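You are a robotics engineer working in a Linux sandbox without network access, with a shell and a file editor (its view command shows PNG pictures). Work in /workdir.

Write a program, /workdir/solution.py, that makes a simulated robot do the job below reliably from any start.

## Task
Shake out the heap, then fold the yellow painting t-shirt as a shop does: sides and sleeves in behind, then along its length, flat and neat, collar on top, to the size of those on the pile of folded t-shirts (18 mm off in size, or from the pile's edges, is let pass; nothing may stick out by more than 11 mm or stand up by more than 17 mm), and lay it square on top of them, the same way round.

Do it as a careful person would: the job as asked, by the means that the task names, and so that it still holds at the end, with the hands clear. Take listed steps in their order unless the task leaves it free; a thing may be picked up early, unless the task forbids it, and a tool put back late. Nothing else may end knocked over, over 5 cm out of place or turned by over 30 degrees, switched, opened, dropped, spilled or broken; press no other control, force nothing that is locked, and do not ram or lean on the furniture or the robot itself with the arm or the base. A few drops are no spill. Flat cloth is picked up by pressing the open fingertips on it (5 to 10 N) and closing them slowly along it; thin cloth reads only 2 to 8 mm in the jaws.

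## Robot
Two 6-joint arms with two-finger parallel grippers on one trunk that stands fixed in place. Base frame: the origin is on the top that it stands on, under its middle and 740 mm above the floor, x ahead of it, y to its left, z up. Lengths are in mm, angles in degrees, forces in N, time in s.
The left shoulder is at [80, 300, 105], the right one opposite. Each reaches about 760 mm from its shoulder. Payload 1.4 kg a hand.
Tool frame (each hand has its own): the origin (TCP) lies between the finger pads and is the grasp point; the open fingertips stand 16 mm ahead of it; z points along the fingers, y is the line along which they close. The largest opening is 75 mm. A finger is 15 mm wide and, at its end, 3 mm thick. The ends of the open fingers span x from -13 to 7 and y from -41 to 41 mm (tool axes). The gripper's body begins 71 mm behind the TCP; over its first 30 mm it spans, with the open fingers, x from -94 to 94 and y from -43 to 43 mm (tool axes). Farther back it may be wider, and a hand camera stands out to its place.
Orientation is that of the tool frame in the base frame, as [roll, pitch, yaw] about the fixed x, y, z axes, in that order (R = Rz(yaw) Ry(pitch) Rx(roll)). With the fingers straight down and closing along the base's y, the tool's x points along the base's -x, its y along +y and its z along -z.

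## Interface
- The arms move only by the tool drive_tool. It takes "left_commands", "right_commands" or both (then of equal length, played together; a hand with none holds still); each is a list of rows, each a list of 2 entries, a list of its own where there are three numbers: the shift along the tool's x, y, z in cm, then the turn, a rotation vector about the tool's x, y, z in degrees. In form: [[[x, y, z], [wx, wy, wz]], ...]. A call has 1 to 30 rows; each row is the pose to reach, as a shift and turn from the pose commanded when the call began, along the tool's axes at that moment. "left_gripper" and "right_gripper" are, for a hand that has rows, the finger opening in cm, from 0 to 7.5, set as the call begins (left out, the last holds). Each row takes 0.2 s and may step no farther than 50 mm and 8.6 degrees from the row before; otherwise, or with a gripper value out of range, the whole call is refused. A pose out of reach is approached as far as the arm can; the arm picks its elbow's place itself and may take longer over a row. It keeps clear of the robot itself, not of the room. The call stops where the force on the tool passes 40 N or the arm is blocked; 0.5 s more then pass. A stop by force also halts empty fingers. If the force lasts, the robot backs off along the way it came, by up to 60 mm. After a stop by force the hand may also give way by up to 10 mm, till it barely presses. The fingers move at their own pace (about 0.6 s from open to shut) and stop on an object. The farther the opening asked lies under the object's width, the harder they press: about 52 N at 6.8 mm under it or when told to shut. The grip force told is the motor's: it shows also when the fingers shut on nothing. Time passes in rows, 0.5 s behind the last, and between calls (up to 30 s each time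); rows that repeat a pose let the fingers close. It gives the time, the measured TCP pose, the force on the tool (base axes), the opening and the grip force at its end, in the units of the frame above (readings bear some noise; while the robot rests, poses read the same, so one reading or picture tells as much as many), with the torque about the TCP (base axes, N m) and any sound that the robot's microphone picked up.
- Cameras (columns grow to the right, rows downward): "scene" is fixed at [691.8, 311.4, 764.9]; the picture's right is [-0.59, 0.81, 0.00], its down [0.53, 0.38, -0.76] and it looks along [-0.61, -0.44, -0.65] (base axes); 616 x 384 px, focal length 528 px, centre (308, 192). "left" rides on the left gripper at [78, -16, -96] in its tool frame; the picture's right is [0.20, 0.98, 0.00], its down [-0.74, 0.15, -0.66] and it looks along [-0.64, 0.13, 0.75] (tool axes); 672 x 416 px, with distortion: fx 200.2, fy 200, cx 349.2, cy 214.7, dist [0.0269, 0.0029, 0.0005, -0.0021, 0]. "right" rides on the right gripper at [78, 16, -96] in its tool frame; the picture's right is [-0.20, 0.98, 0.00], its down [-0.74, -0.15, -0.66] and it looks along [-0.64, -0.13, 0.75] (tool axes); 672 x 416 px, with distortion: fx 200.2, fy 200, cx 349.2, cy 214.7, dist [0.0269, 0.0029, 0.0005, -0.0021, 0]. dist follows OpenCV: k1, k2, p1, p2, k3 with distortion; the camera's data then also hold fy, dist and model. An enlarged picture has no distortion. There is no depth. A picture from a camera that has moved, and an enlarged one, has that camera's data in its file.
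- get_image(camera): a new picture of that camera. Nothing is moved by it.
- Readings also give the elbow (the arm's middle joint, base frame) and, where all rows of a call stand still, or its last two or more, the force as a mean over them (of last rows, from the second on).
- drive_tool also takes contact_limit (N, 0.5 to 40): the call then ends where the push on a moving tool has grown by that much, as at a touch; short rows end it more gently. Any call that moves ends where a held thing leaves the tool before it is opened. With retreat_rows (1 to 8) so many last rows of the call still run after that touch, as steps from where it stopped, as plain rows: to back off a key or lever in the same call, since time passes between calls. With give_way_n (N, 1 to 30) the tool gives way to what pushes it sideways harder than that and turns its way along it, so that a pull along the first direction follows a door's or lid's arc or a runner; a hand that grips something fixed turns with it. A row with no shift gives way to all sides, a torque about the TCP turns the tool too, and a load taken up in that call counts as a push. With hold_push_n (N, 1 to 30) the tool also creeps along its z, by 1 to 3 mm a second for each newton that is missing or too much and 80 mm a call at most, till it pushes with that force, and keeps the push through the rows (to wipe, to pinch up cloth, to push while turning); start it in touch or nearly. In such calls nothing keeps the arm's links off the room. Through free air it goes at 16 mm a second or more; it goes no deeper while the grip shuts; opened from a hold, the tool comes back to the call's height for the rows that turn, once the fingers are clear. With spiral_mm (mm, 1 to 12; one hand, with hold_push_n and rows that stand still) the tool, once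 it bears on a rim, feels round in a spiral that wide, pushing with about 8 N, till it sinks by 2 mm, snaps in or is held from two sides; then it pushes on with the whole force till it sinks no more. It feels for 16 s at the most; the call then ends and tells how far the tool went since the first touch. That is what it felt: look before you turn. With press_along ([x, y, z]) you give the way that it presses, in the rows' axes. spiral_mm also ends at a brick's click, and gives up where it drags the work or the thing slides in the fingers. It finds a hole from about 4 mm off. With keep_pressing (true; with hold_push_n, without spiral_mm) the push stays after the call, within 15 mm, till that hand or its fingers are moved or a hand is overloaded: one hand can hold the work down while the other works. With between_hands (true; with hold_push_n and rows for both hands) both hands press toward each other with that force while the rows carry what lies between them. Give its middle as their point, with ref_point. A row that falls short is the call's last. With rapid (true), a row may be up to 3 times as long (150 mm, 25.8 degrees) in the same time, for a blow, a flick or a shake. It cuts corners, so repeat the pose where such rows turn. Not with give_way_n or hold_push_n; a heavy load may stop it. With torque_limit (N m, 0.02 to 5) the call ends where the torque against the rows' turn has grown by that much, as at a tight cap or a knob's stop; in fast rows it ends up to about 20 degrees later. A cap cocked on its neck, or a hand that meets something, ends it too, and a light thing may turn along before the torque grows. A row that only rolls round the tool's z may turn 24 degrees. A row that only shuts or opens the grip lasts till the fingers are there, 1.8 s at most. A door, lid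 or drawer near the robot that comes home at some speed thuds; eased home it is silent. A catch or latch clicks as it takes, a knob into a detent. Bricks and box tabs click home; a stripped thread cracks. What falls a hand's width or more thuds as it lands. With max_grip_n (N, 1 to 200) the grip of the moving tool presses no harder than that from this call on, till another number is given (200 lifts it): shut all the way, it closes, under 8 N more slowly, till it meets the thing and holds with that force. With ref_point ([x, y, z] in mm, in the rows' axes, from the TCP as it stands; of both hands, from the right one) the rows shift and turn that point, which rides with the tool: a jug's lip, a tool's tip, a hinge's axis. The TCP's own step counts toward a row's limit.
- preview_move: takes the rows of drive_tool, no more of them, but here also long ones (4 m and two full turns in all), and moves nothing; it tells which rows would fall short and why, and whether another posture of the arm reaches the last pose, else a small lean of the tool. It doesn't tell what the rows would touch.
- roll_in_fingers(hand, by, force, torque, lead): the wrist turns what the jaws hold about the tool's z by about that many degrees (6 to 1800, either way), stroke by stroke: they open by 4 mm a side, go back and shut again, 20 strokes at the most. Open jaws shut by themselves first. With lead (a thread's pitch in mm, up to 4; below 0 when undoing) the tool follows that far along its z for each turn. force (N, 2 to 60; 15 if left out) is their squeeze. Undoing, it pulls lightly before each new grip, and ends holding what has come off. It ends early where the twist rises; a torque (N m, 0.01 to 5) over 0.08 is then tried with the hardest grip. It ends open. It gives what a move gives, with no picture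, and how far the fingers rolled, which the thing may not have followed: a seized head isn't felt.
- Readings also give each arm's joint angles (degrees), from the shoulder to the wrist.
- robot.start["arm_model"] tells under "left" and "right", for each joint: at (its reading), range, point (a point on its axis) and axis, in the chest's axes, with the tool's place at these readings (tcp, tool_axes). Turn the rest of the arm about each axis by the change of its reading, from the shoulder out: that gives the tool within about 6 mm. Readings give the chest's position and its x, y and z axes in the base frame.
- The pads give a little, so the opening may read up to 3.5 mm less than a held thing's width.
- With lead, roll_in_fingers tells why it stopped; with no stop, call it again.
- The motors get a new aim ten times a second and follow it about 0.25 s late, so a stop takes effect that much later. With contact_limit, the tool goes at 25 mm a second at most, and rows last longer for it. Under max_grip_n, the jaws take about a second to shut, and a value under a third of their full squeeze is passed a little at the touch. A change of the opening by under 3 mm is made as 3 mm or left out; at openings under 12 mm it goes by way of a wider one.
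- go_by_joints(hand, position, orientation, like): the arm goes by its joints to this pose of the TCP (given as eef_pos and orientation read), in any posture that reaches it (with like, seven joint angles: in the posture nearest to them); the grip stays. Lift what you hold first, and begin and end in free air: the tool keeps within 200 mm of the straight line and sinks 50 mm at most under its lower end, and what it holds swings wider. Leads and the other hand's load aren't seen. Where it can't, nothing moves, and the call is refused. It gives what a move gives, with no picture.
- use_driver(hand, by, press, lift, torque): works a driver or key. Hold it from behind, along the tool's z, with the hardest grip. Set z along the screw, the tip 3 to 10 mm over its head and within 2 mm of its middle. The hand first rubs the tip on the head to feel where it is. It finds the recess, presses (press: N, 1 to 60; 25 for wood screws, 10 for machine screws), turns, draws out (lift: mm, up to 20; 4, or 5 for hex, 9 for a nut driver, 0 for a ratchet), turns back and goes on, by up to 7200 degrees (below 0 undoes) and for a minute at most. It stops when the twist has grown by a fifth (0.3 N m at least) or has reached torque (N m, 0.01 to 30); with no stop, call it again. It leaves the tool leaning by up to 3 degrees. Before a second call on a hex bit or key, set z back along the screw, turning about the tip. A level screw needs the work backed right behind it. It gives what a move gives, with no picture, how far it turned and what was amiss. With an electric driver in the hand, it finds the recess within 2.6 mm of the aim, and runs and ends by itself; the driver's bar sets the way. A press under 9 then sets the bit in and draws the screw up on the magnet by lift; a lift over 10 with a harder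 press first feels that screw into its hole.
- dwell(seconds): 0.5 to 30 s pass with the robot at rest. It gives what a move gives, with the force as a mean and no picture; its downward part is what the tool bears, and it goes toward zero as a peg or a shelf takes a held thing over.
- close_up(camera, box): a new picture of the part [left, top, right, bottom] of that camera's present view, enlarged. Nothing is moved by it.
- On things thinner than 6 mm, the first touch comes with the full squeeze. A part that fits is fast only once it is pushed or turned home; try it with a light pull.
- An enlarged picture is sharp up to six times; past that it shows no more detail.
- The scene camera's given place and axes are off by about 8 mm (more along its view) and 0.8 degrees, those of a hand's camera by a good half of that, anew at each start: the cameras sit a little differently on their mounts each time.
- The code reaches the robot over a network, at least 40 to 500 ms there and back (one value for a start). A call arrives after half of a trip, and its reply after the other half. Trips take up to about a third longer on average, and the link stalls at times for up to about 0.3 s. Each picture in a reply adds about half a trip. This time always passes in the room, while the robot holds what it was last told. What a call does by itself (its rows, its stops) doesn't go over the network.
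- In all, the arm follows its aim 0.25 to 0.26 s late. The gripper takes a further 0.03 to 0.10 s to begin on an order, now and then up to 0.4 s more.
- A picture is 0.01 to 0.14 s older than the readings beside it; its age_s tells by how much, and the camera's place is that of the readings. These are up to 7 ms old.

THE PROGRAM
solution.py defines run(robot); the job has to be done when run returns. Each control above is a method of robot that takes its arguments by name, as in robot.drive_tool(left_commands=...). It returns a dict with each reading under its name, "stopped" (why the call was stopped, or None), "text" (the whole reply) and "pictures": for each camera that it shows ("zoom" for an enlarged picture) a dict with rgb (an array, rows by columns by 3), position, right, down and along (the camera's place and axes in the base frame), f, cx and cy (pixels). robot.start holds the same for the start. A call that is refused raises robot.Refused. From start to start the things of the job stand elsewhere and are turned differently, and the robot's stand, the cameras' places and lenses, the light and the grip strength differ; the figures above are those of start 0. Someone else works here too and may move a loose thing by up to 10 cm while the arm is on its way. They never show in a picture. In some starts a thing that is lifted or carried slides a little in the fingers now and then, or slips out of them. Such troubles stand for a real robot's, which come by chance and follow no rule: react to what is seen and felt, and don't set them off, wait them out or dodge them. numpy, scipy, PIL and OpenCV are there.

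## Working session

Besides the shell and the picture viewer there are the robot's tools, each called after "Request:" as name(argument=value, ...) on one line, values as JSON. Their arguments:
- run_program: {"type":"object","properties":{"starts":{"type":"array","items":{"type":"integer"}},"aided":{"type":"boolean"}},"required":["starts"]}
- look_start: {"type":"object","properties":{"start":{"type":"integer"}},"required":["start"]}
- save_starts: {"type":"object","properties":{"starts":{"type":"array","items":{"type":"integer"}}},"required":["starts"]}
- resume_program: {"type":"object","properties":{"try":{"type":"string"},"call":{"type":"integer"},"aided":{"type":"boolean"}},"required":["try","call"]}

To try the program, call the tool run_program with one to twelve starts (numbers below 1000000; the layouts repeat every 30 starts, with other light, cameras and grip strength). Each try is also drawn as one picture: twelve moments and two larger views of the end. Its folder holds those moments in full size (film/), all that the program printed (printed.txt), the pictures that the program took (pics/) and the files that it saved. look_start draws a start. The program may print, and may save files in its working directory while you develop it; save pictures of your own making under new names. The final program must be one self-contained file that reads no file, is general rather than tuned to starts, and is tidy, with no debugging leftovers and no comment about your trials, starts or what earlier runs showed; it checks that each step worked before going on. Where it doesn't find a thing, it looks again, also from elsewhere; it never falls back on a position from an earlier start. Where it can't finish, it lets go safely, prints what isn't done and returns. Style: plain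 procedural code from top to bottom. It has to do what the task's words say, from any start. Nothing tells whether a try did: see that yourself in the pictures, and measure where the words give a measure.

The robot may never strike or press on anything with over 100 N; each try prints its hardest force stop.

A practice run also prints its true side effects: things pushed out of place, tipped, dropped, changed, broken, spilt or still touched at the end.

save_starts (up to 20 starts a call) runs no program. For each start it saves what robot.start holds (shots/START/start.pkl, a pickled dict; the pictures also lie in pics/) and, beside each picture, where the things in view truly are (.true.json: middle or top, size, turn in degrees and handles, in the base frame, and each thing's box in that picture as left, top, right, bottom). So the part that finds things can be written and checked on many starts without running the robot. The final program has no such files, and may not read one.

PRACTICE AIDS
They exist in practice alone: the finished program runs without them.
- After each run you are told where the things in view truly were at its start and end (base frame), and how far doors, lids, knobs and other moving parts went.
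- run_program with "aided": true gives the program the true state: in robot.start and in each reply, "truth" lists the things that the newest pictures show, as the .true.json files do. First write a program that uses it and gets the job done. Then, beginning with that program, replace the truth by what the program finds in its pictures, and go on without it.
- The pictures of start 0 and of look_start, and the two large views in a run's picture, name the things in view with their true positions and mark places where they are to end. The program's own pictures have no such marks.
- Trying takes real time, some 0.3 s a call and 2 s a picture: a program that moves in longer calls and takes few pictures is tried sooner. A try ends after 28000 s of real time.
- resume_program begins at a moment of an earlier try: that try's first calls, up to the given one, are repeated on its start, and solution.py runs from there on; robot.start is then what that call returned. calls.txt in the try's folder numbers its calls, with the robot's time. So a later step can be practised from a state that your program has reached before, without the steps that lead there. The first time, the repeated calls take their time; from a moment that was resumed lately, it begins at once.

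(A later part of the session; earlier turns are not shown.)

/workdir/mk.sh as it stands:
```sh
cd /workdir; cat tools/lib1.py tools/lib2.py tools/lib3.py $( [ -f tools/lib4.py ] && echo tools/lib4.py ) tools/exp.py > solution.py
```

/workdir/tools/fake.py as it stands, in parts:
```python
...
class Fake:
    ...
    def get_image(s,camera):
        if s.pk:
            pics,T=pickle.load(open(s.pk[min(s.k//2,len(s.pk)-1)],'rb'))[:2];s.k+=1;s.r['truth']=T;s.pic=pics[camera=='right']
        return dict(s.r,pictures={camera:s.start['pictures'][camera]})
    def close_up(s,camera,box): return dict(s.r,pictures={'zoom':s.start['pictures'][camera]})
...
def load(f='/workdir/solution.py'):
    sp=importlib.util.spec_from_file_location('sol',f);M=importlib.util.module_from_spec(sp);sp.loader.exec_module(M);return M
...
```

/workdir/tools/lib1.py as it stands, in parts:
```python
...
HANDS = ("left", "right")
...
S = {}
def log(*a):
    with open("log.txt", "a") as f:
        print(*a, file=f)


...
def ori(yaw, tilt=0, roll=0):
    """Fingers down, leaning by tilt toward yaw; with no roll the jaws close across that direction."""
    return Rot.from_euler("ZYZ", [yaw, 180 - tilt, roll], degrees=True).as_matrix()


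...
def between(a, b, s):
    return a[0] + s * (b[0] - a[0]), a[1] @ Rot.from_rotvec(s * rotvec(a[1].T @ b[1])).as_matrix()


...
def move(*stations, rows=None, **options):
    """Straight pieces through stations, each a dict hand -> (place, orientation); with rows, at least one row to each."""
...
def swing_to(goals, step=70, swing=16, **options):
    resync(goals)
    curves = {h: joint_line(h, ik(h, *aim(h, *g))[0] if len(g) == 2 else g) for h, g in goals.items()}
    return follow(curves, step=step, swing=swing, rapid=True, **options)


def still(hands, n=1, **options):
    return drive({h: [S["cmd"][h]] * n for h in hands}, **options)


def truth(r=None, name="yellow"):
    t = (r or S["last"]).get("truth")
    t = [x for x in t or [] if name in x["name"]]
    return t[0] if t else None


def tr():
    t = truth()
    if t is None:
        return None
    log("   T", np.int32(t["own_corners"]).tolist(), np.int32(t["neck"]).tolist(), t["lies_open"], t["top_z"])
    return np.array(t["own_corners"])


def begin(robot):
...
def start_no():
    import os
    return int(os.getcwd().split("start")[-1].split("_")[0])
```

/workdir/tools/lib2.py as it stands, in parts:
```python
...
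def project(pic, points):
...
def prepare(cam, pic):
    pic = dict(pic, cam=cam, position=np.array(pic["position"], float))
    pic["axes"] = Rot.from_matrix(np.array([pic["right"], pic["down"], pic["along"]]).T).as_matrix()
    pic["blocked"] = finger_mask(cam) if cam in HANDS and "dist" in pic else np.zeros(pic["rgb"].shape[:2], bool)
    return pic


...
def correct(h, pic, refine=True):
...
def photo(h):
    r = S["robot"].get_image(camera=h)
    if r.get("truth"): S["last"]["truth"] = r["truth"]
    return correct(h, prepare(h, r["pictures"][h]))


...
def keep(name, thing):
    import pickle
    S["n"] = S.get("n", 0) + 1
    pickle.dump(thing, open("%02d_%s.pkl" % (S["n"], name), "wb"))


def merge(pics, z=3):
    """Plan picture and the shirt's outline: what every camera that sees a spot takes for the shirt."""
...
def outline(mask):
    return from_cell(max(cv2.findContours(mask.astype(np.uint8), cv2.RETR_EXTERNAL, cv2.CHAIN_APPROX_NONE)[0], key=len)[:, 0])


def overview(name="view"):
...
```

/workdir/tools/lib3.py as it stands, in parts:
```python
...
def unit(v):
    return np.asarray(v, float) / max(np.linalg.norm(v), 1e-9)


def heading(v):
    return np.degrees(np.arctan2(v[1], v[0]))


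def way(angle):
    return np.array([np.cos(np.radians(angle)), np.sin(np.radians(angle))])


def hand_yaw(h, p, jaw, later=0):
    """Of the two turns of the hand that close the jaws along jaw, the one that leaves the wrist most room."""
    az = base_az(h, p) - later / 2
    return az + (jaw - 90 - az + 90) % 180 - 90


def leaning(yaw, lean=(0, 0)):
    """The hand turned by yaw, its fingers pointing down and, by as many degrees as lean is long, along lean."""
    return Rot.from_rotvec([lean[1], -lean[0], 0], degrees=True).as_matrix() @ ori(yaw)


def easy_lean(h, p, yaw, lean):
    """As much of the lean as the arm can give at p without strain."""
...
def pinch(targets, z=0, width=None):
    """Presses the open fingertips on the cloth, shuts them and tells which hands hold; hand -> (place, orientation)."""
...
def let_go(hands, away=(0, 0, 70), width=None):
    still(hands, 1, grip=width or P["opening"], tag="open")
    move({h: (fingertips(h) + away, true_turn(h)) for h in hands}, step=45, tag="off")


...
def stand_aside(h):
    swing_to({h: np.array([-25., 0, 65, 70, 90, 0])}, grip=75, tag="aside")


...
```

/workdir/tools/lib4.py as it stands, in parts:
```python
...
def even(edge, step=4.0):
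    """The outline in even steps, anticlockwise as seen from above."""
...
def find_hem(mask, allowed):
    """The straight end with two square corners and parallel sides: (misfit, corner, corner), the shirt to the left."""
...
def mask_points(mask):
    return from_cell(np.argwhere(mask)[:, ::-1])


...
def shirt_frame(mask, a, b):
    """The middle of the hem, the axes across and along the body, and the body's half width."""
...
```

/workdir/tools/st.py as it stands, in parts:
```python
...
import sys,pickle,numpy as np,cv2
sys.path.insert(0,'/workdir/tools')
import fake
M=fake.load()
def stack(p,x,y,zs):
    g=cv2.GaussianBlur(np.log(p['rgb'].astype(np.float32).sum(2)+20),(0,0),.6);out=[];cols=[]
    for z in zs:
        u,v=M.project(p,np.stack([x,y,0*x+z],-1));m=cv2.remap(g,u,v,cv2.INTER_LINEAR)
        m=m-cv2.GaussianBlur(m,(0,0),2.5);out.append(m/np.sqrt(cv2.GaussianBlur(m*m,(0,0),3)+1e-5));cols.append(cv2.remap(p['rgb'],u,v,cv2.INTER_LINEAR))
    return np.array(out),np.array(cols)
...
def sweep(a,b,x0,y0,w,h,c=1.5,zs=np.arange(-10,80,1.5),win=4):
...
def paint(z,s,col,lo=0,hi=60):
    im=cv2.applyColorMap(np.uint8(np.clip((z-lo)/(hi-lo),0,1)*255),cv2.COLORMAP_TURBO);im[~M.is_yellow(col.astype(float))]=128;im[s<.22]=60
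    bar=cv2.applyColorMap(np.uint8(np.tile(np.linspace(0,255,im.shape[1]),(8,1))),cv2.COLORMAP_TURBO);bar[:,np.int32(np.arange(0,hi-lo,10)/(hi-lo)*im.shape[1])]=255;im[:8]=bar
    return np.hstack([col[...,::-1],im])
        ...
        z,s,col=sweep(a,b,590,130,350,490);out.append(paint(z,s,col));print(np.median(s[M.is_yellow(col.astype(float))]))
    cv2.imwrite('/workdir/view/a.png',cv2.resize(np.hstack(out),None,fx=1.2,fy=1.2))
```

```bash
cd /workdir; cat > tools/dev.py <<'E'


STEREO = {"left": np.array([6., -7, 82, 82, 60, 98]), "right": np.array([-12., -12, 88, 82, 54, 89])}
PILE = {"left": np.array([-76., -11, 87, 82, 65, 104]), "right": np.array([36., 26, 54, 82, 40, 112])}


def zoom_on(h, box, z=15):
    pic = photo(h)
    x, y = np.meshgrid(box[:2], box[2:])
    u, v = project(pic, np.c_[x.ravel(), y.ravel(), [z] * 4])
    rect = [int(max(u.min(), 0)), int(max(v.min(), 0)), int(min(u.max(), 672)), int(min(v.max(), 416))]
    return pic, correct(h, prepare(h, S["robot"].close_up(camera=h, box=rect)["pictures"]["zoom"]), False)


def stereo(name, box=(50, 580, -190, 110), where=STEREO, z=15):
    swing_to(where, grip=75, hold=1, tag="stereo")
    pics, zooms = zip(*[zoom_on(h, box, z) for h in HANDS])
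    keep("st_" + name, (zooms, box, z, pics))
    log("STEREO", S["n"], name)
    tr()
    return merge(pics, z)


def resume(source):
    for line in open("/workdir/runs/%s_start%d/log.txt" % (source, start_no())):
        if line.startswith("offsets"):
            S["offsets"][line.split()[1]] = np.radians(np.array(line.split("[")[1].strip("]\n").split(), float))
            log(line.strip())
    log("wall", time.strftime("%X"))
E
cat > tools/exp.py <<'E'


FOLD = 107


def turn_over(h, p, jaw, shift, width=34, lean=25, arc=0.75):
    yaw = hand_yaw(h, p + shift / 2, jaw)
    if not pinch({h: (p, ori(yaw))}, width=width):
        let_go([h])
        return False
    back, radius = -unit(shift), np.linalg.norm(shift) / 2
    end = easy_lean(h, np.r_[p + shift, 16], yaw, lean * back)
    path = [{h: (np.r_[p + shift * (1 - np.cos(a)) / 2, 16 * a / np.pi + arc * radius * np.sin(a)], between((p, ori(yaw)), (p, end), a / np.pi)[1])} for a in np.linspace(0, np.pi, 9)[1:]]
    move(*path, step=25, swing=7, tag="arc")
    still([h], 1, grip=24, tag="open")
    move({h: (np.r_[p + shift - 30 * back, 20], end)}, {h: (np.r_[p + shift - 45 * back, 90], end)}, step=35, tag="off")
    return True


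def side_flip(h, mask, frame, low, high, least):
    origin, axes, half = frame
    s = 1 if h == "left" else -1
    edge = even(outline(mask), 2)
    u, v = axes @ (edge - origin).T
    score = np.where((v > low) & (v < high) & (edge[:, 0] < 532), s * u - (0.3 * v if low < 100 else -0.15 * (v - 330)), -999)
    k = np.argmax(score)
    out, at = s * u[k] - 3, v[k] + (14 if low < 100 else -6)
    log("flip", h, round(out), round(at))
    if out < least:
        return
    stand_aside(HANDS[h == "left"])
    for bite in (0, 8):
        p = origin + s * (out - bite) * axes[0] + at * axes[1]
        end = 2 * FOLD - (out - bite - 17) + 6
        if turn_over(h, p, heading(axes[0]), -s * (out - bite - end) * axes[0]):
            break


def strip_frame(mask):
    points = mask_points(mask)
    (cx, cy), (w, l), angle = cv2.minAreaRect(points.astype(np.float32))
    angle = (angle + 45) % 90 - 45
    axes = np.array([way(angle + 90), way(angle)])
    u, v = axes @ (points - [cx, cy]).T
    widths = [(round(u[np.abs(v - v.min() - k) < 4].max()), round(u[np.abs(v - v.min() - k) < 4].min())) for k in np.arange(20, np.ptp(v), 40)]
    log("strip", round(cx), round(cy), round(angle), "len", round(np.ptp(v)), widths)
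    return np.array([cx, cy]) + v.min() * axes[1], axes, np.ptp(v)


def splayed(centre, z, lean=0, angle=0, half=80):
    return {h: (np.r_[centre + s * half * way(90 + angle), z], leaning(angle - 90 * s, lean * way(angle) - 26 * s * way(90 + angle))) for h, s in zip(HANDS, (1, -1))}


def hold_end(mask, origin, axes, far):
    u, v = axes @ (outline(mask) - origin).T
    grips, angle = {}, heading(axes[1])
    for h, s in zip(HANDS, (1, -1)):
        near = v[np.abs(u - s * 80) < 8]
        at = near.max() - 8 if far else near.min() + 5
        grips[h] = (origin + s * 80 * axes[0] + at * axes[1], splayed(origin, 0, 0, angle)[h][1])
    got = pinch(grips, z=2, width=34)
    return got, (grips["left"][0] + grips["right"][0]) / 2


def hem_over(mask):
    origin, axes, length = strip_frame(mask)
    got, mid = hold_end(mask, origin, axes, False)
    if len(got) < 2:
        return let_go(HANDS)
    y = mid[1]
    move(splayed([mid[0] - 10, y], 18), splayed([88, y], 25), step=25, tag="draw")
    hinge, radius = 88 + 490 / 2 - 22, 490 / 2 - 22 - 12
    move(*[splayed([hinge - radius * np.cos(a), y], 25 + 0.8 * radius * np.sin(a)) for a in np.linspace(0, np.pi, 9)[1:]], step=28, tag="over")
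    still(HANDS, 1, grip=24, tag="open")
    move(splayed([hinge + radius + 30, y], 26), splayed([hinge + radius + 35, y], 100), step=35, tag="off")


def collar_over(mask):
    origin, axes, length = strip_frame(mask)
    y = origin[1]
    move_in = origin[0] - 52
    swing_to(splayed([origin[0] + 45, y], 70), grip=20, hold=1, tag="over")
    move(splayed([origin[0] + 45, y], 20), splayed([origin[0] + 45, y], 6), splayed([origin[0] + 45, y], 2), rows=3, tag="press")
    move(splayed([origin[0] + 45 - move_in, y], 2), step=15, tag="slide")
    move(splayed([origin[0] + 45 - move_in, y], 90), tag="off")
    rgb, mask = stereo("slid")
    origin, axes, length = strip_frame(mask)
    got, mid = hold_end(mask, origin, axes, True)
    if len(got) < 2:
        return let_go(HANDS)
    y = mid[1]
    hinge = origin[0] + 490 / 2
    radius = mid[0] - 17 - hinge
    move(*[splayed([hinge + (radius + 17 * (a < 1.5)) * np.cos(a) + 12 * a / np.pi, y], 5 + 20 * a / np.pi + 0.8 * radius * np.sin(a), 28 * a / np.pi) for a in np.linspace(0, np.pi, 9)[1:]], step=28, tag="over")
    still(HANDS, 1, grip=24, tag="open")
    move(splayed([hinge - radius - 18, y], 28, 28), splayed([hinge - radius - 25, y], 100, 20), step=35, tag="off")


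def transfer(mask, flip):
    origin, axes, length = strip_frame(mask)
    u, v = axes @ (outline(mask) - origin).T
    middle = v[np.abs(u) < 10]
    p = origin + (middle.min() + 8 if flip else middle.max() - 8) * axes[1]
    red = S["red"]
    goal, d = np.array(red["centre"][:2]), way(red["yaw"] - 90)
    swing_to({"right": STEREO["right"] + [-15, 0, 0, 0, 0, 0]}, tag="aside")
    yaw = heading(axes[1]) - 90
    pinch({"left": (p, ori(yaw))}, z=3, width=46)
    hang = length - 25
    hinge = origin + (length if flip else 0) * axes[1]
    top = hinge + (-90 if flip else 110) * axes[1]
    near = goal - 122 * d
    yaw2 = heading(d) - 90 if heading(d) > 0 else heading(d) - 90
    move({"left": (np.r_[(p * 0.8 + top * 0.2), 110], ori(yaw))}, {"left": (np.r_[top, hang], ori(yaw))}, {"left": (np.r_[top, hang + 95], ori(yaw + 20))}, step=30, hold=2, tag="lift")
    S["robot"].get_image(camera="scene")
    move({"left": (np.r_[330, (top[1] + near[1]) / 2, hang + 100], ori(yaw + 25))}, {"left": (np.r_[near + 25 * d, hang + 95], ori(yaw2 + 20))}, step=35, tag="carry")
    swing_to({"right": PILE["right"] - [15, 0, 0, 0, 0, 0]}, hold=1)
    keep("hang", photo("right"))
    move(*[{"left": (np.r_[near + (hang + 8) * a * d, 58 + hang * b], ori(yaw2 + 20 * b))} for a, b in ((0.05, 1), (0.15, 0.9), (0.4, 0.7), (0.7, 0.42), (0.92, 0.14), (1, 0))], step=25, tag="place")
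    still(["left"], 1, grip=34, tag="open")
    move({"left": (np.r_[near + (hang + 25) * d, 68], ori(yaw2))}, {"left": (np.r_[near + (hang + 30) * d, 150], ori(yaw2))}, step=35, tag="off")
    stereo("pile", (goal[0] - 160, goal[0] + 160, goal[1] - 150, goal[1] + 150), PILE, 60)
    log(truth())


def run(robot):
    begin(robot)
    resume("010")
    v = start_no()
    import json
    S["red"] = [t for c in ("scene", "left") for t in json.load(open("/workdir/shots/%d/pics/000_%s.true.json" % (v, c)))["things"] if "red" in t["name"]][0]
    rgb, mask = overview("flat")
    cost, a, b = find_hem(mask, lambda a, b: max(a[0], b[0]) < 230)
    frame = shirt_frame(mask, a, b)
    for h in HANDS:
        side_flip(h, mask, frame, 280, 430, 150)
    rgb, mask = stereo("sleeves")
    for h in HANDS:
        side_flip(h, mask, frame, 0, 90, 125)
    rgb, mask = stereo("sides")
    (hem_over if v % 2 == 0 else collar_over)(mask)
    rgb, mask = stereo("length")
    transfer(mask, v % 2 == 0)
    log("wall", time.strftime("%X"))
E
echo 'cd /workdir; cat tools/lib1.py tools/lib2.py tools/lib3.py tools/lib4.py tools/dev.py tools/exp.py > solution.py' > mk.sh; sh mk.sh
cat > tools/mkpk.py <<'E'
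import pickle,sys,os,glob
os.system('rm -f /tmp/pk/*')
for i,f in enumerate(sys.argv[1:]): pickle.dump(pickle.load(open(f,'rb')),open('/tmp/pk/%02d.pkl'%i,'wb'))
E
R=runs/010_start14; python tools/mkpk.py $R/04_hem.pkl $R/04_hem.pkl $R/06_side.pkl runs/010_start19/10_length.pkl; PK=/tmp/pk python tools/fake.py 14 2>&1 | tail; cut -c1-200 /tmp/f_start14/log.txt | grep -vE "^(open|shut|press|   T)" | tail -32;  python tools/mkpk.py $R/04_hem.pkl $R/04_hem.pkl $R/06_side.pkl $R/09_shifted.pkl runs/010_start19/10_length.pkl; PK=/tmp/pk python tools/fake.py 19 2>&1 | tail; cut -c1-200 /tmp/f_start19/log.txt | grep -vE "^(open|shut|press|   T)" | tail -24
```

```text
14 clock 103.20000000000003
STEREO 2 sleeves
flip left 169 52
aside t=33.4/0 | r [ 382 -450  326] e[0 0 0]/0 tilt45 F[ 0 -1  0] o75.0 g0 c409 
over t=35.6/0 | l [190 117  91] e[0 0 0]/0 tilt1 F[ 0 -1  0] o34.0 g0 c334 
arc t=40.2/0 | l [190   9  31] e[0 0 0]/0 tilt23 F[ 0 -1  0] o4.0 g0 c189 
off t=42.6/0 | l [188 -32 106] e[0 0 0]/0 tilt9 F[ 0 -1  0] o24.0 g0 c175 
flip right 162 35
aside t=45.4/0 | l [382 450 326] e[0 0 0]/0 tilt45 F[ 0 -1  0] o75.0 g0 c521 
over t=47.8/0 | r [ 172 -215   91] e[0 0 0]/0 tilt3 F[ 0 -1  0] o34.0 g0 c434 
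arc t=52.4/0 | r [ 173 -120   31] e[0 0 0]/0 tilt24 F[ 0 -1  0] o4.0 g0 c269 
off t=54.8/0 | r [171 -77 105] e[0 0 0]/0 tilt18 F[ 0 -1  0] o24.0 g0 c250 
stereo t=57.4/0 | l [337 149 310] e[0 0 0]/0 tilt37 F[ 0 -1  0] o75.0 g0 | r [ 338 -223  311] e[0 0 0]/0 tilt41 F[ 0 -1  0] o75.0 g0 c263 
STEREO 3 sides
strip 346 -59 2 len 436 [(108, -111), (114, -116), (115, -115), (116, -115), (114, -112), (109, -114), (105, -107), (102, -107), (96, -106), (93, -109), (92, -111)]
over t=60.8/0 | l [147  21  91] e[0 0 0]/0 tilt26 F[ 0 -1  0] o34.0 g0 | r [ 139 -153   91] e[0 0 0]/0 tilt27 F[ 0 -1  0] o34.0 g0 c73 
draw t=64.8/0 | l [88 21 39] e[0 0 0]/0 tilt26 F[ 0 -1  0] o4.0 g0 | r [  88 -153   39] e[0 0 0]/0 tilt27 F[ 0 -1  0] o4.0 g0 c73 
over t=70.0/1 | l [522  21  39] e[0 0 0]/0 tilt28 F[ 0 -1  0] o4.0 g0 | r [ 522 -153   39] e[0 0 0]/0 tilt25 F[ 0 -1  0] o4.0 g0 c73 
off t=72.4/1 | l [554  23 113] e[0 0 0]/0 tilt37 F[ 0 -1  0] o24.0 g0 | r [ 556 -153  114] e[0 0 0]/0 tilt27 F[ 0 -1  0] o24.0 g0 c89 
stereo t=75.8/1 | l [337 149 310] e[0 0 0]/0 tilt37 F[ 0 -1  0] o75.0 g0 | r [ 338 -223  311] e[0 0 0]/0 tilt41 F[ 0 -1  0] o75.0 g0 c263 
STEREO 4 length
strip 297 -53 3 len 269 [(84, -106), (88, -104), (87, -104), (85, -104), (91, -108), (115, -114), (87, -108)]
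aside t=77.0/1 | r [ 349 -297  311] e[0 0 0]/0 tilt41 F[ 0 -1  0] o75.0 g0 c327 
over t=80.2/1 | l [176 -59  94] e[0 0 0]/0 tilt1 F[ 0 -1  0] o46.0 g0 c132 
lift t=86.8/1 | l [333 -40 349] e[0 0 0]/0 tilt49 F[ 0 -1  0] o4.0 g0 c166 
carry t=90.4/1 | l [229 396 350] e[0 8 0]/0 tilt47 F[ 0 -1  0] o4.0 g0 c487 
 t=92.4/1 | r [405  -3 307] e[0 0 0]/0 tilt52 F[ 0 -1  0] o75.0 g0 c335 
place t=96.4/1 | l [466 422  74] e[0 0 0]/0 tilt1 F[ 0 -1  0] o4.0 g0 c294 
off t=98.8/1 | l [485 422 166] e[0 0 0]/0 tilt10 F[ 0 -1  0] o34.0 g0 c295 
stereo t=103.2/1 | l [233 545 294] e[0 0 0]/0 tilt33 F[ 0 -1  0] o75.0 g0 | r [316  76 307] e[0 0 0]/0 tilt52 F[ 0 -1  0] o75.0 g0 c263 
STEREO 6 pile
{'name': 'yellow painting t-shirt', 'centre': [326.0, -59.0, 15.0], 'corners': [[425.0, -164.0, 9.0], [407.0, 61.0, 17.0], [158.0, 17.0, 6.0], [163.0, -160.0, 6.0]], 'top_z': 78.0, 'own_corners': [[18
wall 10:46:26
19 clock 113.20000000000003
strip 346 -59 2 len 436 [(108, -111), (114, -116), (115, -115), (116, -115), (114, -112), (109, -114), (105, -107), (102, -107), (96, -106), (93, -109), (92, -111)]
over t=60.6/0 | l [173  21  84] e[0 0 0]/0 tilt24 F[ 0 -1  0] o20.0 g0 | r [ 173 -153   84] e[0 0 0]/0 tilt26 F[0 0 0] o20.0 g0 c67 
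slide t=64.2/0 | l [97 21 16] e[0 0 0]/0 tilt23 F[ 0 -1  0] o20.0 g0 | r [  97 -153   16] e[0 0 0]/0 tilt26 F[0 0 0] o20.0 g0 c67 
off t=65.6/0 | l [ 97  21 104] e[0 0 0]/0 tilt23 F[ 0 -1  0] o20.0 g0 | r [  97 -153  104] e[0 0 0]/0 tilt26 F[0 0 0] o20.0 g0 c67 
stereo t=69.0/0 | l [337 149 310] e[0 0 0]/0 tilt37 F[ 0 -1  0] o75.0 g0 | r [ 338 -223  311] e[0 0 0]/0 tilt41 F[0 0 0] o75.0 g0 c263 
STEREO 4 slid
strip 308 -66 0 len 472 [(104, -108), (112, -110), (114, -108), (116, -114), (114, -112), (112, -112), (108, -112), (104, -104), (100, -104), (96, -106), (94, -106), (46, -74)]
over t=72.4/1 | l [509  22  91] e[0 0 0]/0 tilt28 F[ 0 -1  0] o34.0 g0 | r [ 522 -153   91] e[0 0 0]/0 tilt26 F[0 0 0] o34.0 g0 c75 
over t=79.6/1 | l [140  21  38] e[0 0 0]/0 tilt37 F[ 0 -1  0] o4.0 g0 | r [ 140 -153   38] e[0 0 0]/0 tilt39 F[0 0 0] o4.0 g0 c64 
off t=82.0/1 | l [105  21 113] e[0 0 0]/0 tilt31 F[ 0 -1  0] o24.0 g0 | r [ 105 -153  113] e[0 0 0]/0 tilt34 F[0 0 0] o24.0 g0 c66 
stereo t=85.4/1 | l [337 149 310] e[0 0 0]/0 tilt37 F[ 0 -1  0] o75.0 g0 | r [ 338 -223  311] e[0 0 0]/0 tilt41 F[0 0 0] o75.0 g0 c263 
STEREO 5 length
strip 297 -53 3 len 269 [(84, -106), (88, -104), (87, -104), (85, -104), (91, -108), (115, -114), (87, -108)]
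aside t=86.6/1 | r [ 349 -297  311] e[0 0 0]/0 tilt41 F[0 0 0] o75.0 g0 c326 
over t=90.0/1 | l [419 -43  93] e[0 0 0]/0 tilt13 F[ 0 -1  0] o46.0 g0 c164 
lift t=96.6/1 | l [266 -44 349] e[0 0 0]/0 tilt45 F[ 0 -1  0] o4.0 g0 c170 
carry t=100.4/1 | l [234 424 350] e[0 8 0]/0 tilt45 F[ 0 -1  0] o4.0 g0 c475 
 t=102.4/1 | r [405  -3 307] e[0 0 0]/0 tilt52 F[0 0 0] o75.0 g0 c342 
place t=106.4/1 | l [468 415  74] e[0 0 0]/0 tilt2 F[ 0 -1  0] o4.0 g0 c288 
off t=108.8/1 | l [487 412 166] e[0 0 0]/0 tilt9 F[ 0 -1  0] o34.0 g0 c287 
stereo t=113.2/1 | l [234 545 294] e[0 0 0]/0 tilt33 F[ 0 -1  0] o75.0 g0 | r [316  76 307] e[0 0 0]/0 tilt52 F[0 0 0] o75.0 g0 c263 
STEREO 7 pile
{'name': 'yellow painting t-shirt', 'centre': [326.0, -59.0, 15.0], 'corners': [[425.0, -164.0, 9.0], [407.0, 61.0, 17.0], [158.0, 17.0, 6.0], [163.0, -160.0, 6.0]], 'top_z': 78.0, 'own_corners': [[18
wall 10:46:27
```

Request:
resume_program(try="010_start14", call=57, aided=true)

```text
start 14: the program ran to its end; ended at 189 s after 68 calls; force stops 0; side effects: none; picture: runs/011_start14/film.png
truly, at the start (base frame, mm): yellow painting t-shirt middle [245.0, 61.0, 35.0], its own corners (two of the hem, then the upper outer ends) [[250.0, 142.0, 2.0], [268.0, 66.0, 1.0], [147.0, 44.0, 1.0], [318.0, 122.0, 3.0]], the middle of its top edge [192.0, -30.0, 2.0], 17% lying open; folded red t-shirt middle [336.0, 415.0, 31.0], turned 93.0 degrees; folded blue t-shirt middle [325.0, 409.0, 10.0], turned 91.0 degrees
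truly, at the end (base frame, mm): yellow painting t-shirt middle [398.0, 412.0, 46.0], its own corners (two of the hem, then the upper outer ends) [[520.0, 524.0, 26.0], [552.0, 371.0, -47.0], [352.0, 411.0, 42.0], [217.0, 403.0, 56.0]], the middle of its top edge [225.0, 404.0, 45.0], 29% lying open; folded red t-shirt middle [336.0, 415.0, 31.0], turned 93.0 degrees; folded blue t-shirt middle [325.0, 409.0, 10.0], turned 91.0 degrees
```

Request:
resume_program(try="010_start19", call=57, aided=true)

```text
start 19: the program crashed; ended at 179 s after 66 calls; force stops 2, the hardest at 47 N; side effects: paint shirt on the floor; picture: runs/012_start19/film.png
truly, at the start (base frame, mm): yellow painting t-shirt middle [245.0, 61.0, 35.0], its own corners (two of the hem, then the upper outer ends) [[250.0, 142.0, 2.0], [268.0, 66.0, 1.0], [147.0, 44.0, 1.0], [318.0, 122.0, 3.0]], the middle of its top edge [192.0, -30.0, 2.0], 17% lying open; folded red t-shirt middle [339.0, 429.0, 31.0], turned 84.0 degrees; folded blue t-shirt middle [329.0, 431.0, 10.0], turned 82.0 degrees
truly, at the end (base frame, mm): folded red t-shirt middle [339.0, 429.0, 31.0], turned 84.0 degrees; folded blue t-shirt middle [329.0, 431.0, 10.0], turned 82.0 degrees
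Traceback (most recent call last):
  File "solution.py", line 918, in run
    transfer(mask, v % 2 == 0)
    ~~~~~~~~^^^^^^^^^^^^^^^^^^
  File "solution.py", line 875, in transfer
    origin, axes, length = strip_frame(mask)
                           ~~~~~~~~~~~^^^^^^
  File "solution.py", line 820, in strip_frame
    widths = [(round(u[np.abs(v - v.min() - k) < 4].max()), round(u[np.abs(v - v.min() - k) < 4].min())) for k in np.arange(20, np.ptp(v), 40)]
                                                                                                                                ~~~~~~^^^
ValueError: zero-size array to reduction operation maximum which has no identity
```

```bash
cd /workdir; cat > tools/sv.py <<'E'
"""sv.py pkl... : stereo pictures (raw left zoom, plan, heights)"""
import sys,os;sys.path.insert(0,'/workdir/tools')
from st import *
out=[]
H=int(os.environ.get('H',330))
for f in sys.argv[1:]:
    (a,b),box,z0,pics=pickle.load(open(f,'rb'))
    lo=40 if z0>40 else 0
    z,s,col=sweep(a,b,box[1],box[3],box[3]-box[2],box[1]-box[0],zs=np.arange(lo-10,lo+80,1.5))
    im=paint(z,s,col,lo,lo+60);w=im.shape[1]//2
    x,y=np.meshgrid(box[1]-1.5*np.arange(im.shape[0]),box[3]-1.5*np.arange(w),indexing='ij')
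    u,v=M.project(a if z0<40 else b,np.stack([x,y,0*x+z0],-1));im[:,:w]=cv2.remap((a if z0<40 else b)['rgb'],u,v,cv2.INTER_CUBIC)[...,::-1]
    im=cv2.resize(im,(int(im.shape[1]*H/im.shape[0]),H));t=f.split('runs/')[-1][:-4].replace('_start','/')
    cv2.putText(im,t,(2,H-4),0,.4,(0,0,0),3);cv2.putText(im,t,(2,H-4),0,.4,(255,255,255),1);out.append(im)
rows=[[]]
for im in out:
    if sum(i.shape[1] for i in rows[-1])+im.shape[1]>int(os.environ.get('W',1600)): rows.append([])
    rows[-1].append(im)
rows=[np.hstack(r) for r in rows];W=max(r.shape[1] for r in rows)
cv2.imwrite('/workdir/view/a.png',np.vstack([np.pad(r,((0,0),(0,W-r.shape[1]),(0,0))) for r in rows]))
E
for d in 011_start14 012_start19; do echo == $d; cat runs/$d/log.txt | grep -vE "^(aside|stereo|overview|off|open|over) " | cut -c1-170; done; python tools/sv.py runs/011_start14/*st_*.pkl runs/012_start19/0[2-4]*st_*.pkl
```

```text
== 011_start14
offsets left [ 0.4 -0.2  0.7  1.6 -0.1 -0.3]
offsets right [-0.7  2.5 -2.   4.3  0.2  0.2]
wall 10:53:41
VIEW 1 flat area 0.88
   T [[141, 122, 3], [139, -204, 11], [504, -285, 6], [511, 188, 17]] [570, -75, -43] 0.89 33.0
flip left 235 367
press t=90.2/11 | l [502 184  18] e[ 1  1 -3]/0 tilt1 F[5 0 7] o34.4 g0 c493 
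shut t=91.8/18 | l [502 181  18] e[ 1  3 -3]/1 tilt2 F[-3  0  4] o2.7 g53 c493 
arc t=95.0/32 | l [496 -48  30] e[1 0 0]/1 tilt28 F[-7  6 -1] o2.5 g53 c315 
flip right 229 344
press t=103.9/49 | r [ 484 -279   18] e[ 1 -1 -3]/0 tilt3 F[5 0 8] o34.4 g0 c511 
shut t=104.9/54 | r [ 482 -276   18] e[ 3 -4 -3]/1 tilt2 F[3 1 8] o2.5 g53 c511 
arc t=108.2/66 | r [476 -54  32] e[ 2  0 -1]/1 tilt25 F[6 5 1] o2.3 g53 c364 
STEREO 2 sleeves
   T [[160, 121, 9], [142, -178, 24], [495, -54, 25], [500, -70, 13]] [573, -73, -41] 0.63 31.0
flip left 155 42
press t=123.7/111 | l [179 101  20] e[ 0  1 -5]/1 tilt1 F[ 0  2 13] o33.5 g0 c322 
shut t=124.7/116 | l [179  95  20] e[ 0  7 -5]/2 tilt3 F[ 1  0 13] o2.2 g53 c319 
arc t=126.3/123 | l [180  22  31] e[ 0  0 -1]/1 tilt24 F[0 4 1] o2.2 g53 c193 
flip right 128 24
press t=134.6/140 | r [ 163 -181   19] e[ 1 -1 -4]/1 tilt2 F[3 1 8] o34.4 g0 c403 
shut t=135.8/146 | r [ 163 -180   19] e[ 1 -2 -4]/1 tilt2 F[0 0 4] o2.0 g53 c403 
arc t=137.3/153 | r [ 163 -155   33] e[ 1 -1 -3]/1 tilt24 F[-1 -2 -1] o2.0 g53 c299 
STEREO 3 sides
   T [[164, 36, 25], [138, -151, 23], [493, -54, 25], [499, -70, 12]] [573, -72, -40] 0.61 31.0
strip 346 -61 0 len 432 [(119, -121), (123, -123), (121, -119), (121, -121), (123, -123), (119, -121), (117, -117), (113, -117), (111, -115), (109, -115), (105, -119)]
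press t=146.7/170 | l [151  27  50] e[  0  -1 -34]/0 tilt26 F[ 0 -1  1] o34.4 g0 | r [ 142 -147   71] e[ -3  -1 -55]/1 tilt27 F[2 2 2] o33.7 g0 c76 
      right hand out of reach, approached as far as the arm can: row 1 (row 1: the arm would meet the robot's body; short by 19.0 mm and 0.0 degrees)
shut t=147.9/173 | l [151  27  49] e[0 0 1]/0 tilt26 F[0 0 1] o0.0 g37 | r [ 142 -148   71] e[0 0 0]/0 tilt27 F[2 1 4] o0.0 g41 c76 
STEREO 4 length
   T [[163, 36, 26], [138, -151, 23], [493, -54, 25], [499, -70, 12]] [573, -72, -40] 0.61 32.0
strip 346 -63 0 len 432 [(121, -121), (123, -123), (121, -113), (121, -115), (123, -123), (121, -121), (117, -119), (113, -115), (111, -115), (109, -115), (105, -119)]
press t=159.4/188 | l [144 -63  20] e[ 0  0 -2]/0 tilt1 F[-1 -3  6] o45.9 g0 c115 
shut t=165.0/212 | l [147 -62  20] e[-3 -1 -2]/1 tilt0 F[0 0 6] o6.8 g9 c115 
lift t=170.2/236 | l [459 -54 495] e[1 2 5]/1 tilt90 F[-1  1 -2] o3.2 g53 c207 
carry t=174.6/253 | l [228 402 504] e[-2  0  2]/1 tilt73 F[ 0 -1  2] o3.2 g53 c504 
 t=176.4/259 | r [407  -7 303] e[-2  4  4]/1 tilt52 F[-3  0 -2] o75.1 g0 c348 
place t=182.2/289 | l [624 428  73] e[-1  2  0]/1 tilt20 F[-4  0  0] o3.2 g53 c287 
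STEREO 6 pile
   T [[520, 524, 26], [552, 371, -47], [352, 411, 42], [217, 403, 56]] [225, 404, 45] 0.29 99.0
{'name': 'yellow painting t-shirt', 'centre': [398.0, 412.0, 46.0], 'corners': [[624.0, 399.0, -30.0], [555.0, 512.0, 2.0], [224.0, 428.0, 76.0], [204.0, 355.0, 65.0]], '
wall 10:58:48
== 012_start19
offsets left [-0.1 -2.1 -0.6 -0.9 -0.  -0.1]
offsets right [-0.1  1.2 -0.7  1.9  0.3 -0.2]
wall 11:05:48
VIEW 1 flat area 0.87
   T [[153, 121, 2], [140, -215, 4], [518, -241, 1], [490, 182, 11]] [572, -64, -44] 0.87 22.0
flip left 226 360
press t=96.5/9 | l [494 186  20] e[ 0  1 -5]/0 tilt2 F[-8  1 -1] o33.9 g0 c492 
shut t=97.7/14 | l [494 185  20] e[ 0  1 -5]/0 tilt2 F[ 1 -1  3] o2.6 g56 c492 
arc t=100.8/25 | l [495 -29  37] e[ 2 -1 -7]/1 tilt28 F[-5  5  0] o2.6 g56 c321 
flip right 221 358
press t=109.1/42 | r [ 513 -262   19] e[ 2  1 -4]/0 tilt2 F[ 6  1 10] o34.2 g0 c510 
shut t=110.1/46 | r [ 511 -260   19] e[ 4 -1 -4]/1 tilt1 F[-4  0  5] o3.2 g56 c510 
arc t=113.2/58 | r [496 -55  31] e[3 3 0]/1 tilt26 F[2 1 2] o2.9 g56 c377 
STEREO 2 sleeves
   T [[167, 121, 2], [150, -214, 7], [508, -80, 20], [494, -48, 7]] [574, -60, -43] 0.6 31.0
flip left 170 59
press t=124.2/79 | l [196 115  20] e[ 0  1 -5]/0 tilt3 F[ 0 -1  2] o34.2 g0 c335 
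shut t=125.3/83 | l [197 114  20] e[ 0  2 -5]/1 tilt2 F[-1  0  2] o0.0 g41 c335 
press t=130.1/93 | l [197 108  21] e[ 0  0 -6]/1 tilt2 F[0 0 0] o33.0 g0 c329 
shut t=131.2/97 | l [196 108  20] e[ 1  0 -5]/0 tilt2 F[0 0 2] o2.2 g56 c329 
arc t=133.0/105 | l [202  14  37] e[-1  1 -6]/1 tilt23 F[-2  4  0] o2.2 g56 c201 
flip right 146 19
press t=141.4/122 | r [ 172 -202   18] e[ 0  1 -3]/1 tilt0 F[ 1  0 14] o33.3 g0 c427 
shut t=142.5/127 | r [ 171 -198   17] e[ 1 -4 -2]/2 tilt1 F[ 2  1 13] o2.6 g56 c425 
arc t=144.0/136 | r [ 169 -140   29] e[0 0 2]/0 tilt25 F[-1 -4  0] o2.6 g56 c287 
STEREO 3 sides
   T [[172, 13, 40], [138, -154, 25], [506, -82, 20], [493, -49, 7]] [575, -60, -42] 0.58 40.0
strip 358 -55 0 len 432 [(105, -119), (113, -121), (119, -121), (119, -119), (119, -115), (121, -111), (119, -105), (117, -101), (115, -95), (115, -89), (113, -81)]
press t=154.3/163 | l [187  31  23] e[ 0  1 -7]/0 tilt24 F[0 0 2] o20.2 g0 | r [ 187 -141   20] e[ 0 -1 -4]/1 tilt27 F[ 0 -2 17] o19.8 g0 c68 
slide t=155.8/170 | l [129  28  23] e[-32   4  -6]/1 tilt25 F[1 1 2] o19.8 g0 | r [ 152 -131   23] e[-55 -11  -7]/4 tilt29 F[3 0 8] o19.5 g0 c61 
      right hand out of reach, approached as far as the arm can: row 4 (row 4: the arm would meet the robot's body; short by 14.0 mm and 0.0 degrees)
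      right hand out of reach, approached as far as the arm can: row 1 (row 1: the arm would meet the robot's body; short by 33.0 mm and 1.0 degrees)
      right hand out of reach, approached as far as the arm can: row 1 (row 1: the arm would meet the robot's body; short by 22.0 mm and 15.0 degrees)
STEREO 4 slid
   T [[101, 20, 31], [93, -138, 30], [450, -74, 19], [438, -39, 7]] [551, -48, 4] 0.6 31.0
strip 155 -56 -3 len 170 [(127, -127), (-34, -126), (-65, -122), (-12, -116)]
press t=162.4/207 | l [118  30  22] e[-1  3 -6]/1 tilt24 F[-1  3  2] o33.9 g0 | r [ 192 -148   22] e[ 3  3 -7]/3 tilt23 F[ 0 -2  4] o34.2 g0 c84 STOP stopped in row 4 (ri
      stopped in row 4 (right hand): the force on the tool passed its limit at 47 N (the readings are from after the stop); the commanded pose is now the measured one
shut t=164.0/219 | l [118  30  22] e[0 0 0]/0 tilt24 F[0 0 2] o3.2 g56 | r [ 192 -150   23] e[ 0  1 -1]/0 tilt23 F[-2  0  1] o2.9 g56 c85 
      stopped in row 2 (right hand): the force on the tool passed its limit at 47 N (the readings are from after the stop); the commanded pose is now the measured one
STEREO 5 length
   T [[749, 22, -738], [781, -122, -738], [605, -153, -737], [601, 66, -732]] [529, -114, -738] 0.39 -681.0
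```

View /workdir/view/a.png

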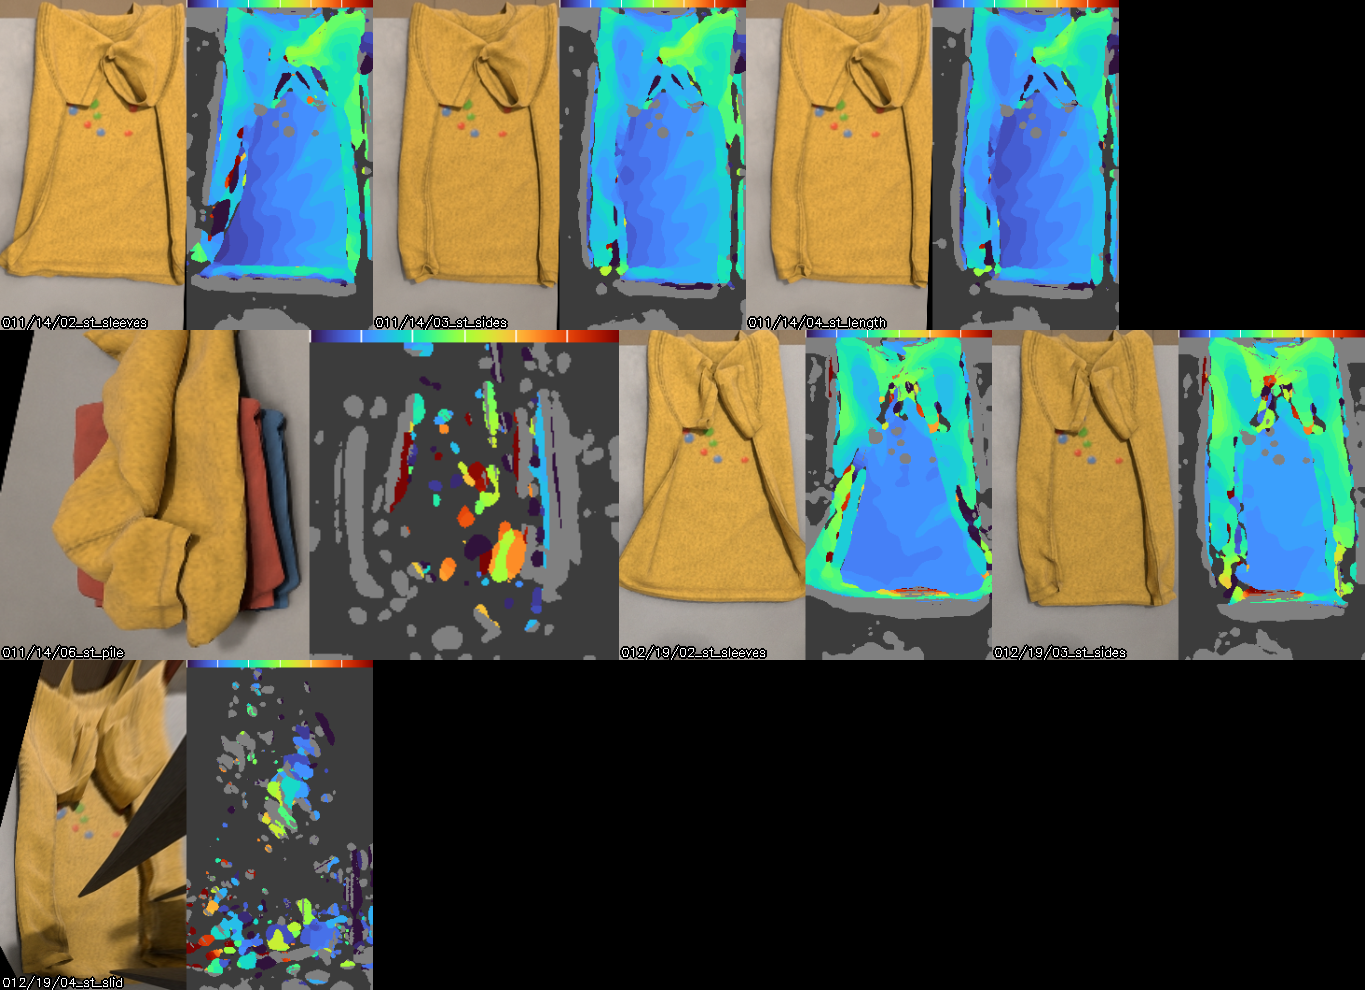

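```bash
cd /workdir; python - <<'E'
s=open('tools/exp.py').read()
s=s.replace("FOLD = 107","FOLD = 96")
a=s.index("def hem_over");b=s.index("def transfer")
s=s[:a]+'''def slide(centre, angle, goal, goal_angle, half=80, z=3):
    """Presses both hands on the cloth and slides it over the table."""
    def pair(c, a, height):
        return {h: (np.r_[c + s * half * way(90 + a), height], ori(a)) for h, s in zip(HANDS, (1, -1))}
    swing_to(pair(centre, angle, 75), grip=24, hold=1, tag="over")
    move(*[pair(centre, angle, z + k) for k in (32, 12, 5, 0)], rows=4, tag="press")
    move(pair(goal, goal_angle, z), step=18, hold=1, tag="slide")
    move(pair(goal, goal_angle, z + 15), pair(goal, goal_angle, 80), rows=2, tag="off")


def collar_over(mask):
    origin, axes, length = strip_frame(mask)
    got, mid = hold_end(mask, origin, axes, True)
    if len(got) < 2:
        let_go(HANDS)
        return False
    angle, y = heading(axes[1]), mid[1]
    held = (mid - origin) @ axes[1] - 12
    top = 222
    reach = 585

    def at(x, z, lean):
        return splayed(mid + (x - mid[0]) * axes[1], z, lean, angle)
    move(at(mid[0] + 3, 40, 8), at(reach - 15, 130, 20), at(reach, top, 28), step=28, hold=1, tag="raise")
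    keep("raised", [photo(h) for h in HANDS])
    tr()
    hem = np.mean(np.array(truth()["own_corners"])[:2, 0]) - 8
    end = hem - 22 + 25
    fold = end + top
    log("hem", hem, "held", held)
    move(at(fold - 15, top, 28), at(fold - 0.35 * top, 0.8 * top, 28), at(fold - 0.7 * top, 0.45 * top, 28), at(end + 15, 55, 28), at(end, 28, 28), step=28, tag="over")
    still(HANDS, 1, grip=24, tag="open")
    move(at(end - 28, 30, 25), at(end - 32, 100, 15), step=35, tag="off")
    return True


'''+s[b:]
a=s.index("    (hem_over if")
s=s[:a]+'''    origin, axes, length = strip_frame(mask)
    slide(origin + 190 * axes[1], heading(axes[1]), np.array([45 + 190, 0]), 0)
    rgb, mask = stereo("slid")
    collar_over(mask)
    rgb, mask = stereo("length")
    strip_frame(mask)
    log("wall", time.strftime("%X"))
'''
open('tools/exp.py','w').write(s)
s=open('tools/dev.py').read()
s=s.replace('''    swing_to(where, grip=75, hold=1, tag="stereo")
''','''    assert swing_to(where, grip=75, hold=1, tag="stereo")
''')
open('tools/dev.py','w').write(s)
E
sh mk.sh; R=runs/010_start14;python tools/mkpk.py $R/04_hem.pkl $R/04_hem.pkl $R/06_side.pkl $R/09_shifted.pkl runs/010_start19/10_length.pkl; PK=/tmp/pk python tools/fake.py 14 2>&1 | tail; cut -c1-200 /tmp/f_start14/log.txt | grep -vE "^(open|shut|press|   T)" | tail -14
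```

```text
14 clock 87.00000000000003
slide t=64.4/0 | l [235  80  19] e[0 0 0]/0 tilt1 F[ 0 -1  0] o24.0 g0 | r [235 -80  19] e[0 0 0]/0 tilt3 F[ 0 -1  0] o24.0 g0 c59 
off t=65.8/0 | l [235  80  96] e[0 0 0]/0 tilt1 F[ 0 -1  0] o24.0 g0 | r [235 -80  96] e[0 0 0]/0 tilt3 F[ 0 -1  0] o24.0 g0 c59 
stereo t=68.2/0 | l [337 149 310] e[0 0 0]/0 tilt37 F[ 0 -1  0] o75.0 g0 | r [ 338 -223  311] e[0 0 0]/0 tilt41 F[ 0 -1  0] o75.0 g0 c263 
STEREO 4 slid
strip 308 -66 0 len 472 [(104, -108), (112, -110), (114, -108), (116, -114), (114, -112), (112, -112), (108, -112), (104, -104), (100, -104), (96, -106), (94, -106), (46, -74)]
over t=71.6/0 | l [509  22  91] e[0 0 0]/0 tilt30 F[ 0 -1  0] o34.0 g0 | r [ 522 -153   91] e[0 0 0]/0 tilt25 F[ 0 -1  0] o34.0 g0 c76 
raise t=77.0/1 | l [576  22 233] e[0 0 0]/0 tilt48 F[ 0 -1  0] o4.0 g0 | r [ 578 -153  235] e[0 0 0]/0 tilt40 F[ 0 -1  0] o4.0 g0 c75 
hem 192.0 held 432.0
over t=81.2/1 | l [188  21  41] e[0 0 0]/0 tilt37 F[ 0 -1  0] o4.0 g0 | r [ 188 -153   41] e[0 0 0]/0 tilt41 F[ 0 -1  0] o4.0 g0 c68 
off t=83.6/1 | l [159  21 114] e[0 0 0]/0 tilt29 F[ 0 -1  0] o24.0 g0 | r [ 159 -153  114] e[0 0 0]/0 tilt32 F[ 0 -1  0] o24.0 g0 c71 
stereo t=87.0/1 | l [337 149 310] e[0 0 0]/0 tilt37 F[ 0 -1  0] o75.0 g0 | r [ 338 -223  311] e[0 0 0]/0 tilt41 F[ 0 -1  0] o75.0 g0 c263 
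STEREO 6 length
strip 297 -53 3 len 269 [(84, -106), (88, -104), (87, -104), (85, -104), (91, -108), (115, -114), (87, -108)]
wall 11:14:37
```

Request:
resume_program(try="010_start14", call=57, aided=true)

```text
start 14: the program ran to its end; ended at 170 s after 64 calls; force stops 0; side effects: none; picture: runs/013_start14/film.png
truly, at the start (base frame, mm): yellow painting t-shirt middle [245.0, 61.0, 35.0], its own corners (two of the hem, then the upper outer ends) [[250.0, 142.0, 2.0], [268.0, 66.0, 1.0], [147.0, 44.0, 1.0], [318.0, 122.0, 3.0]], the middle of its top edge [192.0, -30.0, 2.0], 17% lying open; folded red t-shirt middle [336.0, 415.0, 31.0], turned 93.0 degrees; folded blue t-shirt middle [325.0, 409.0, 10.0], turned 91.0 degrees
truly, at the end (base frame, mm): yellow painting t-shirt middle [380.0, -33.0, 13.0], its own corners (two of the hem, then the upper outer ends) [[297.0, 32.0, 15.0], [274.0, -112.0, 12.0], [363.0, -41.0, 5.0], [361.0, -20.0, 5.0]], the middle of its top edge [266.0, -46.0, 5.0], 30% lying open; folded red t-shirt middle [336.0, 415.0, 31.0], turned 93.0 degrees; folded blue t-shirt middle [325.0, 409.0, 10.0], turned 91.0 degrees
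```

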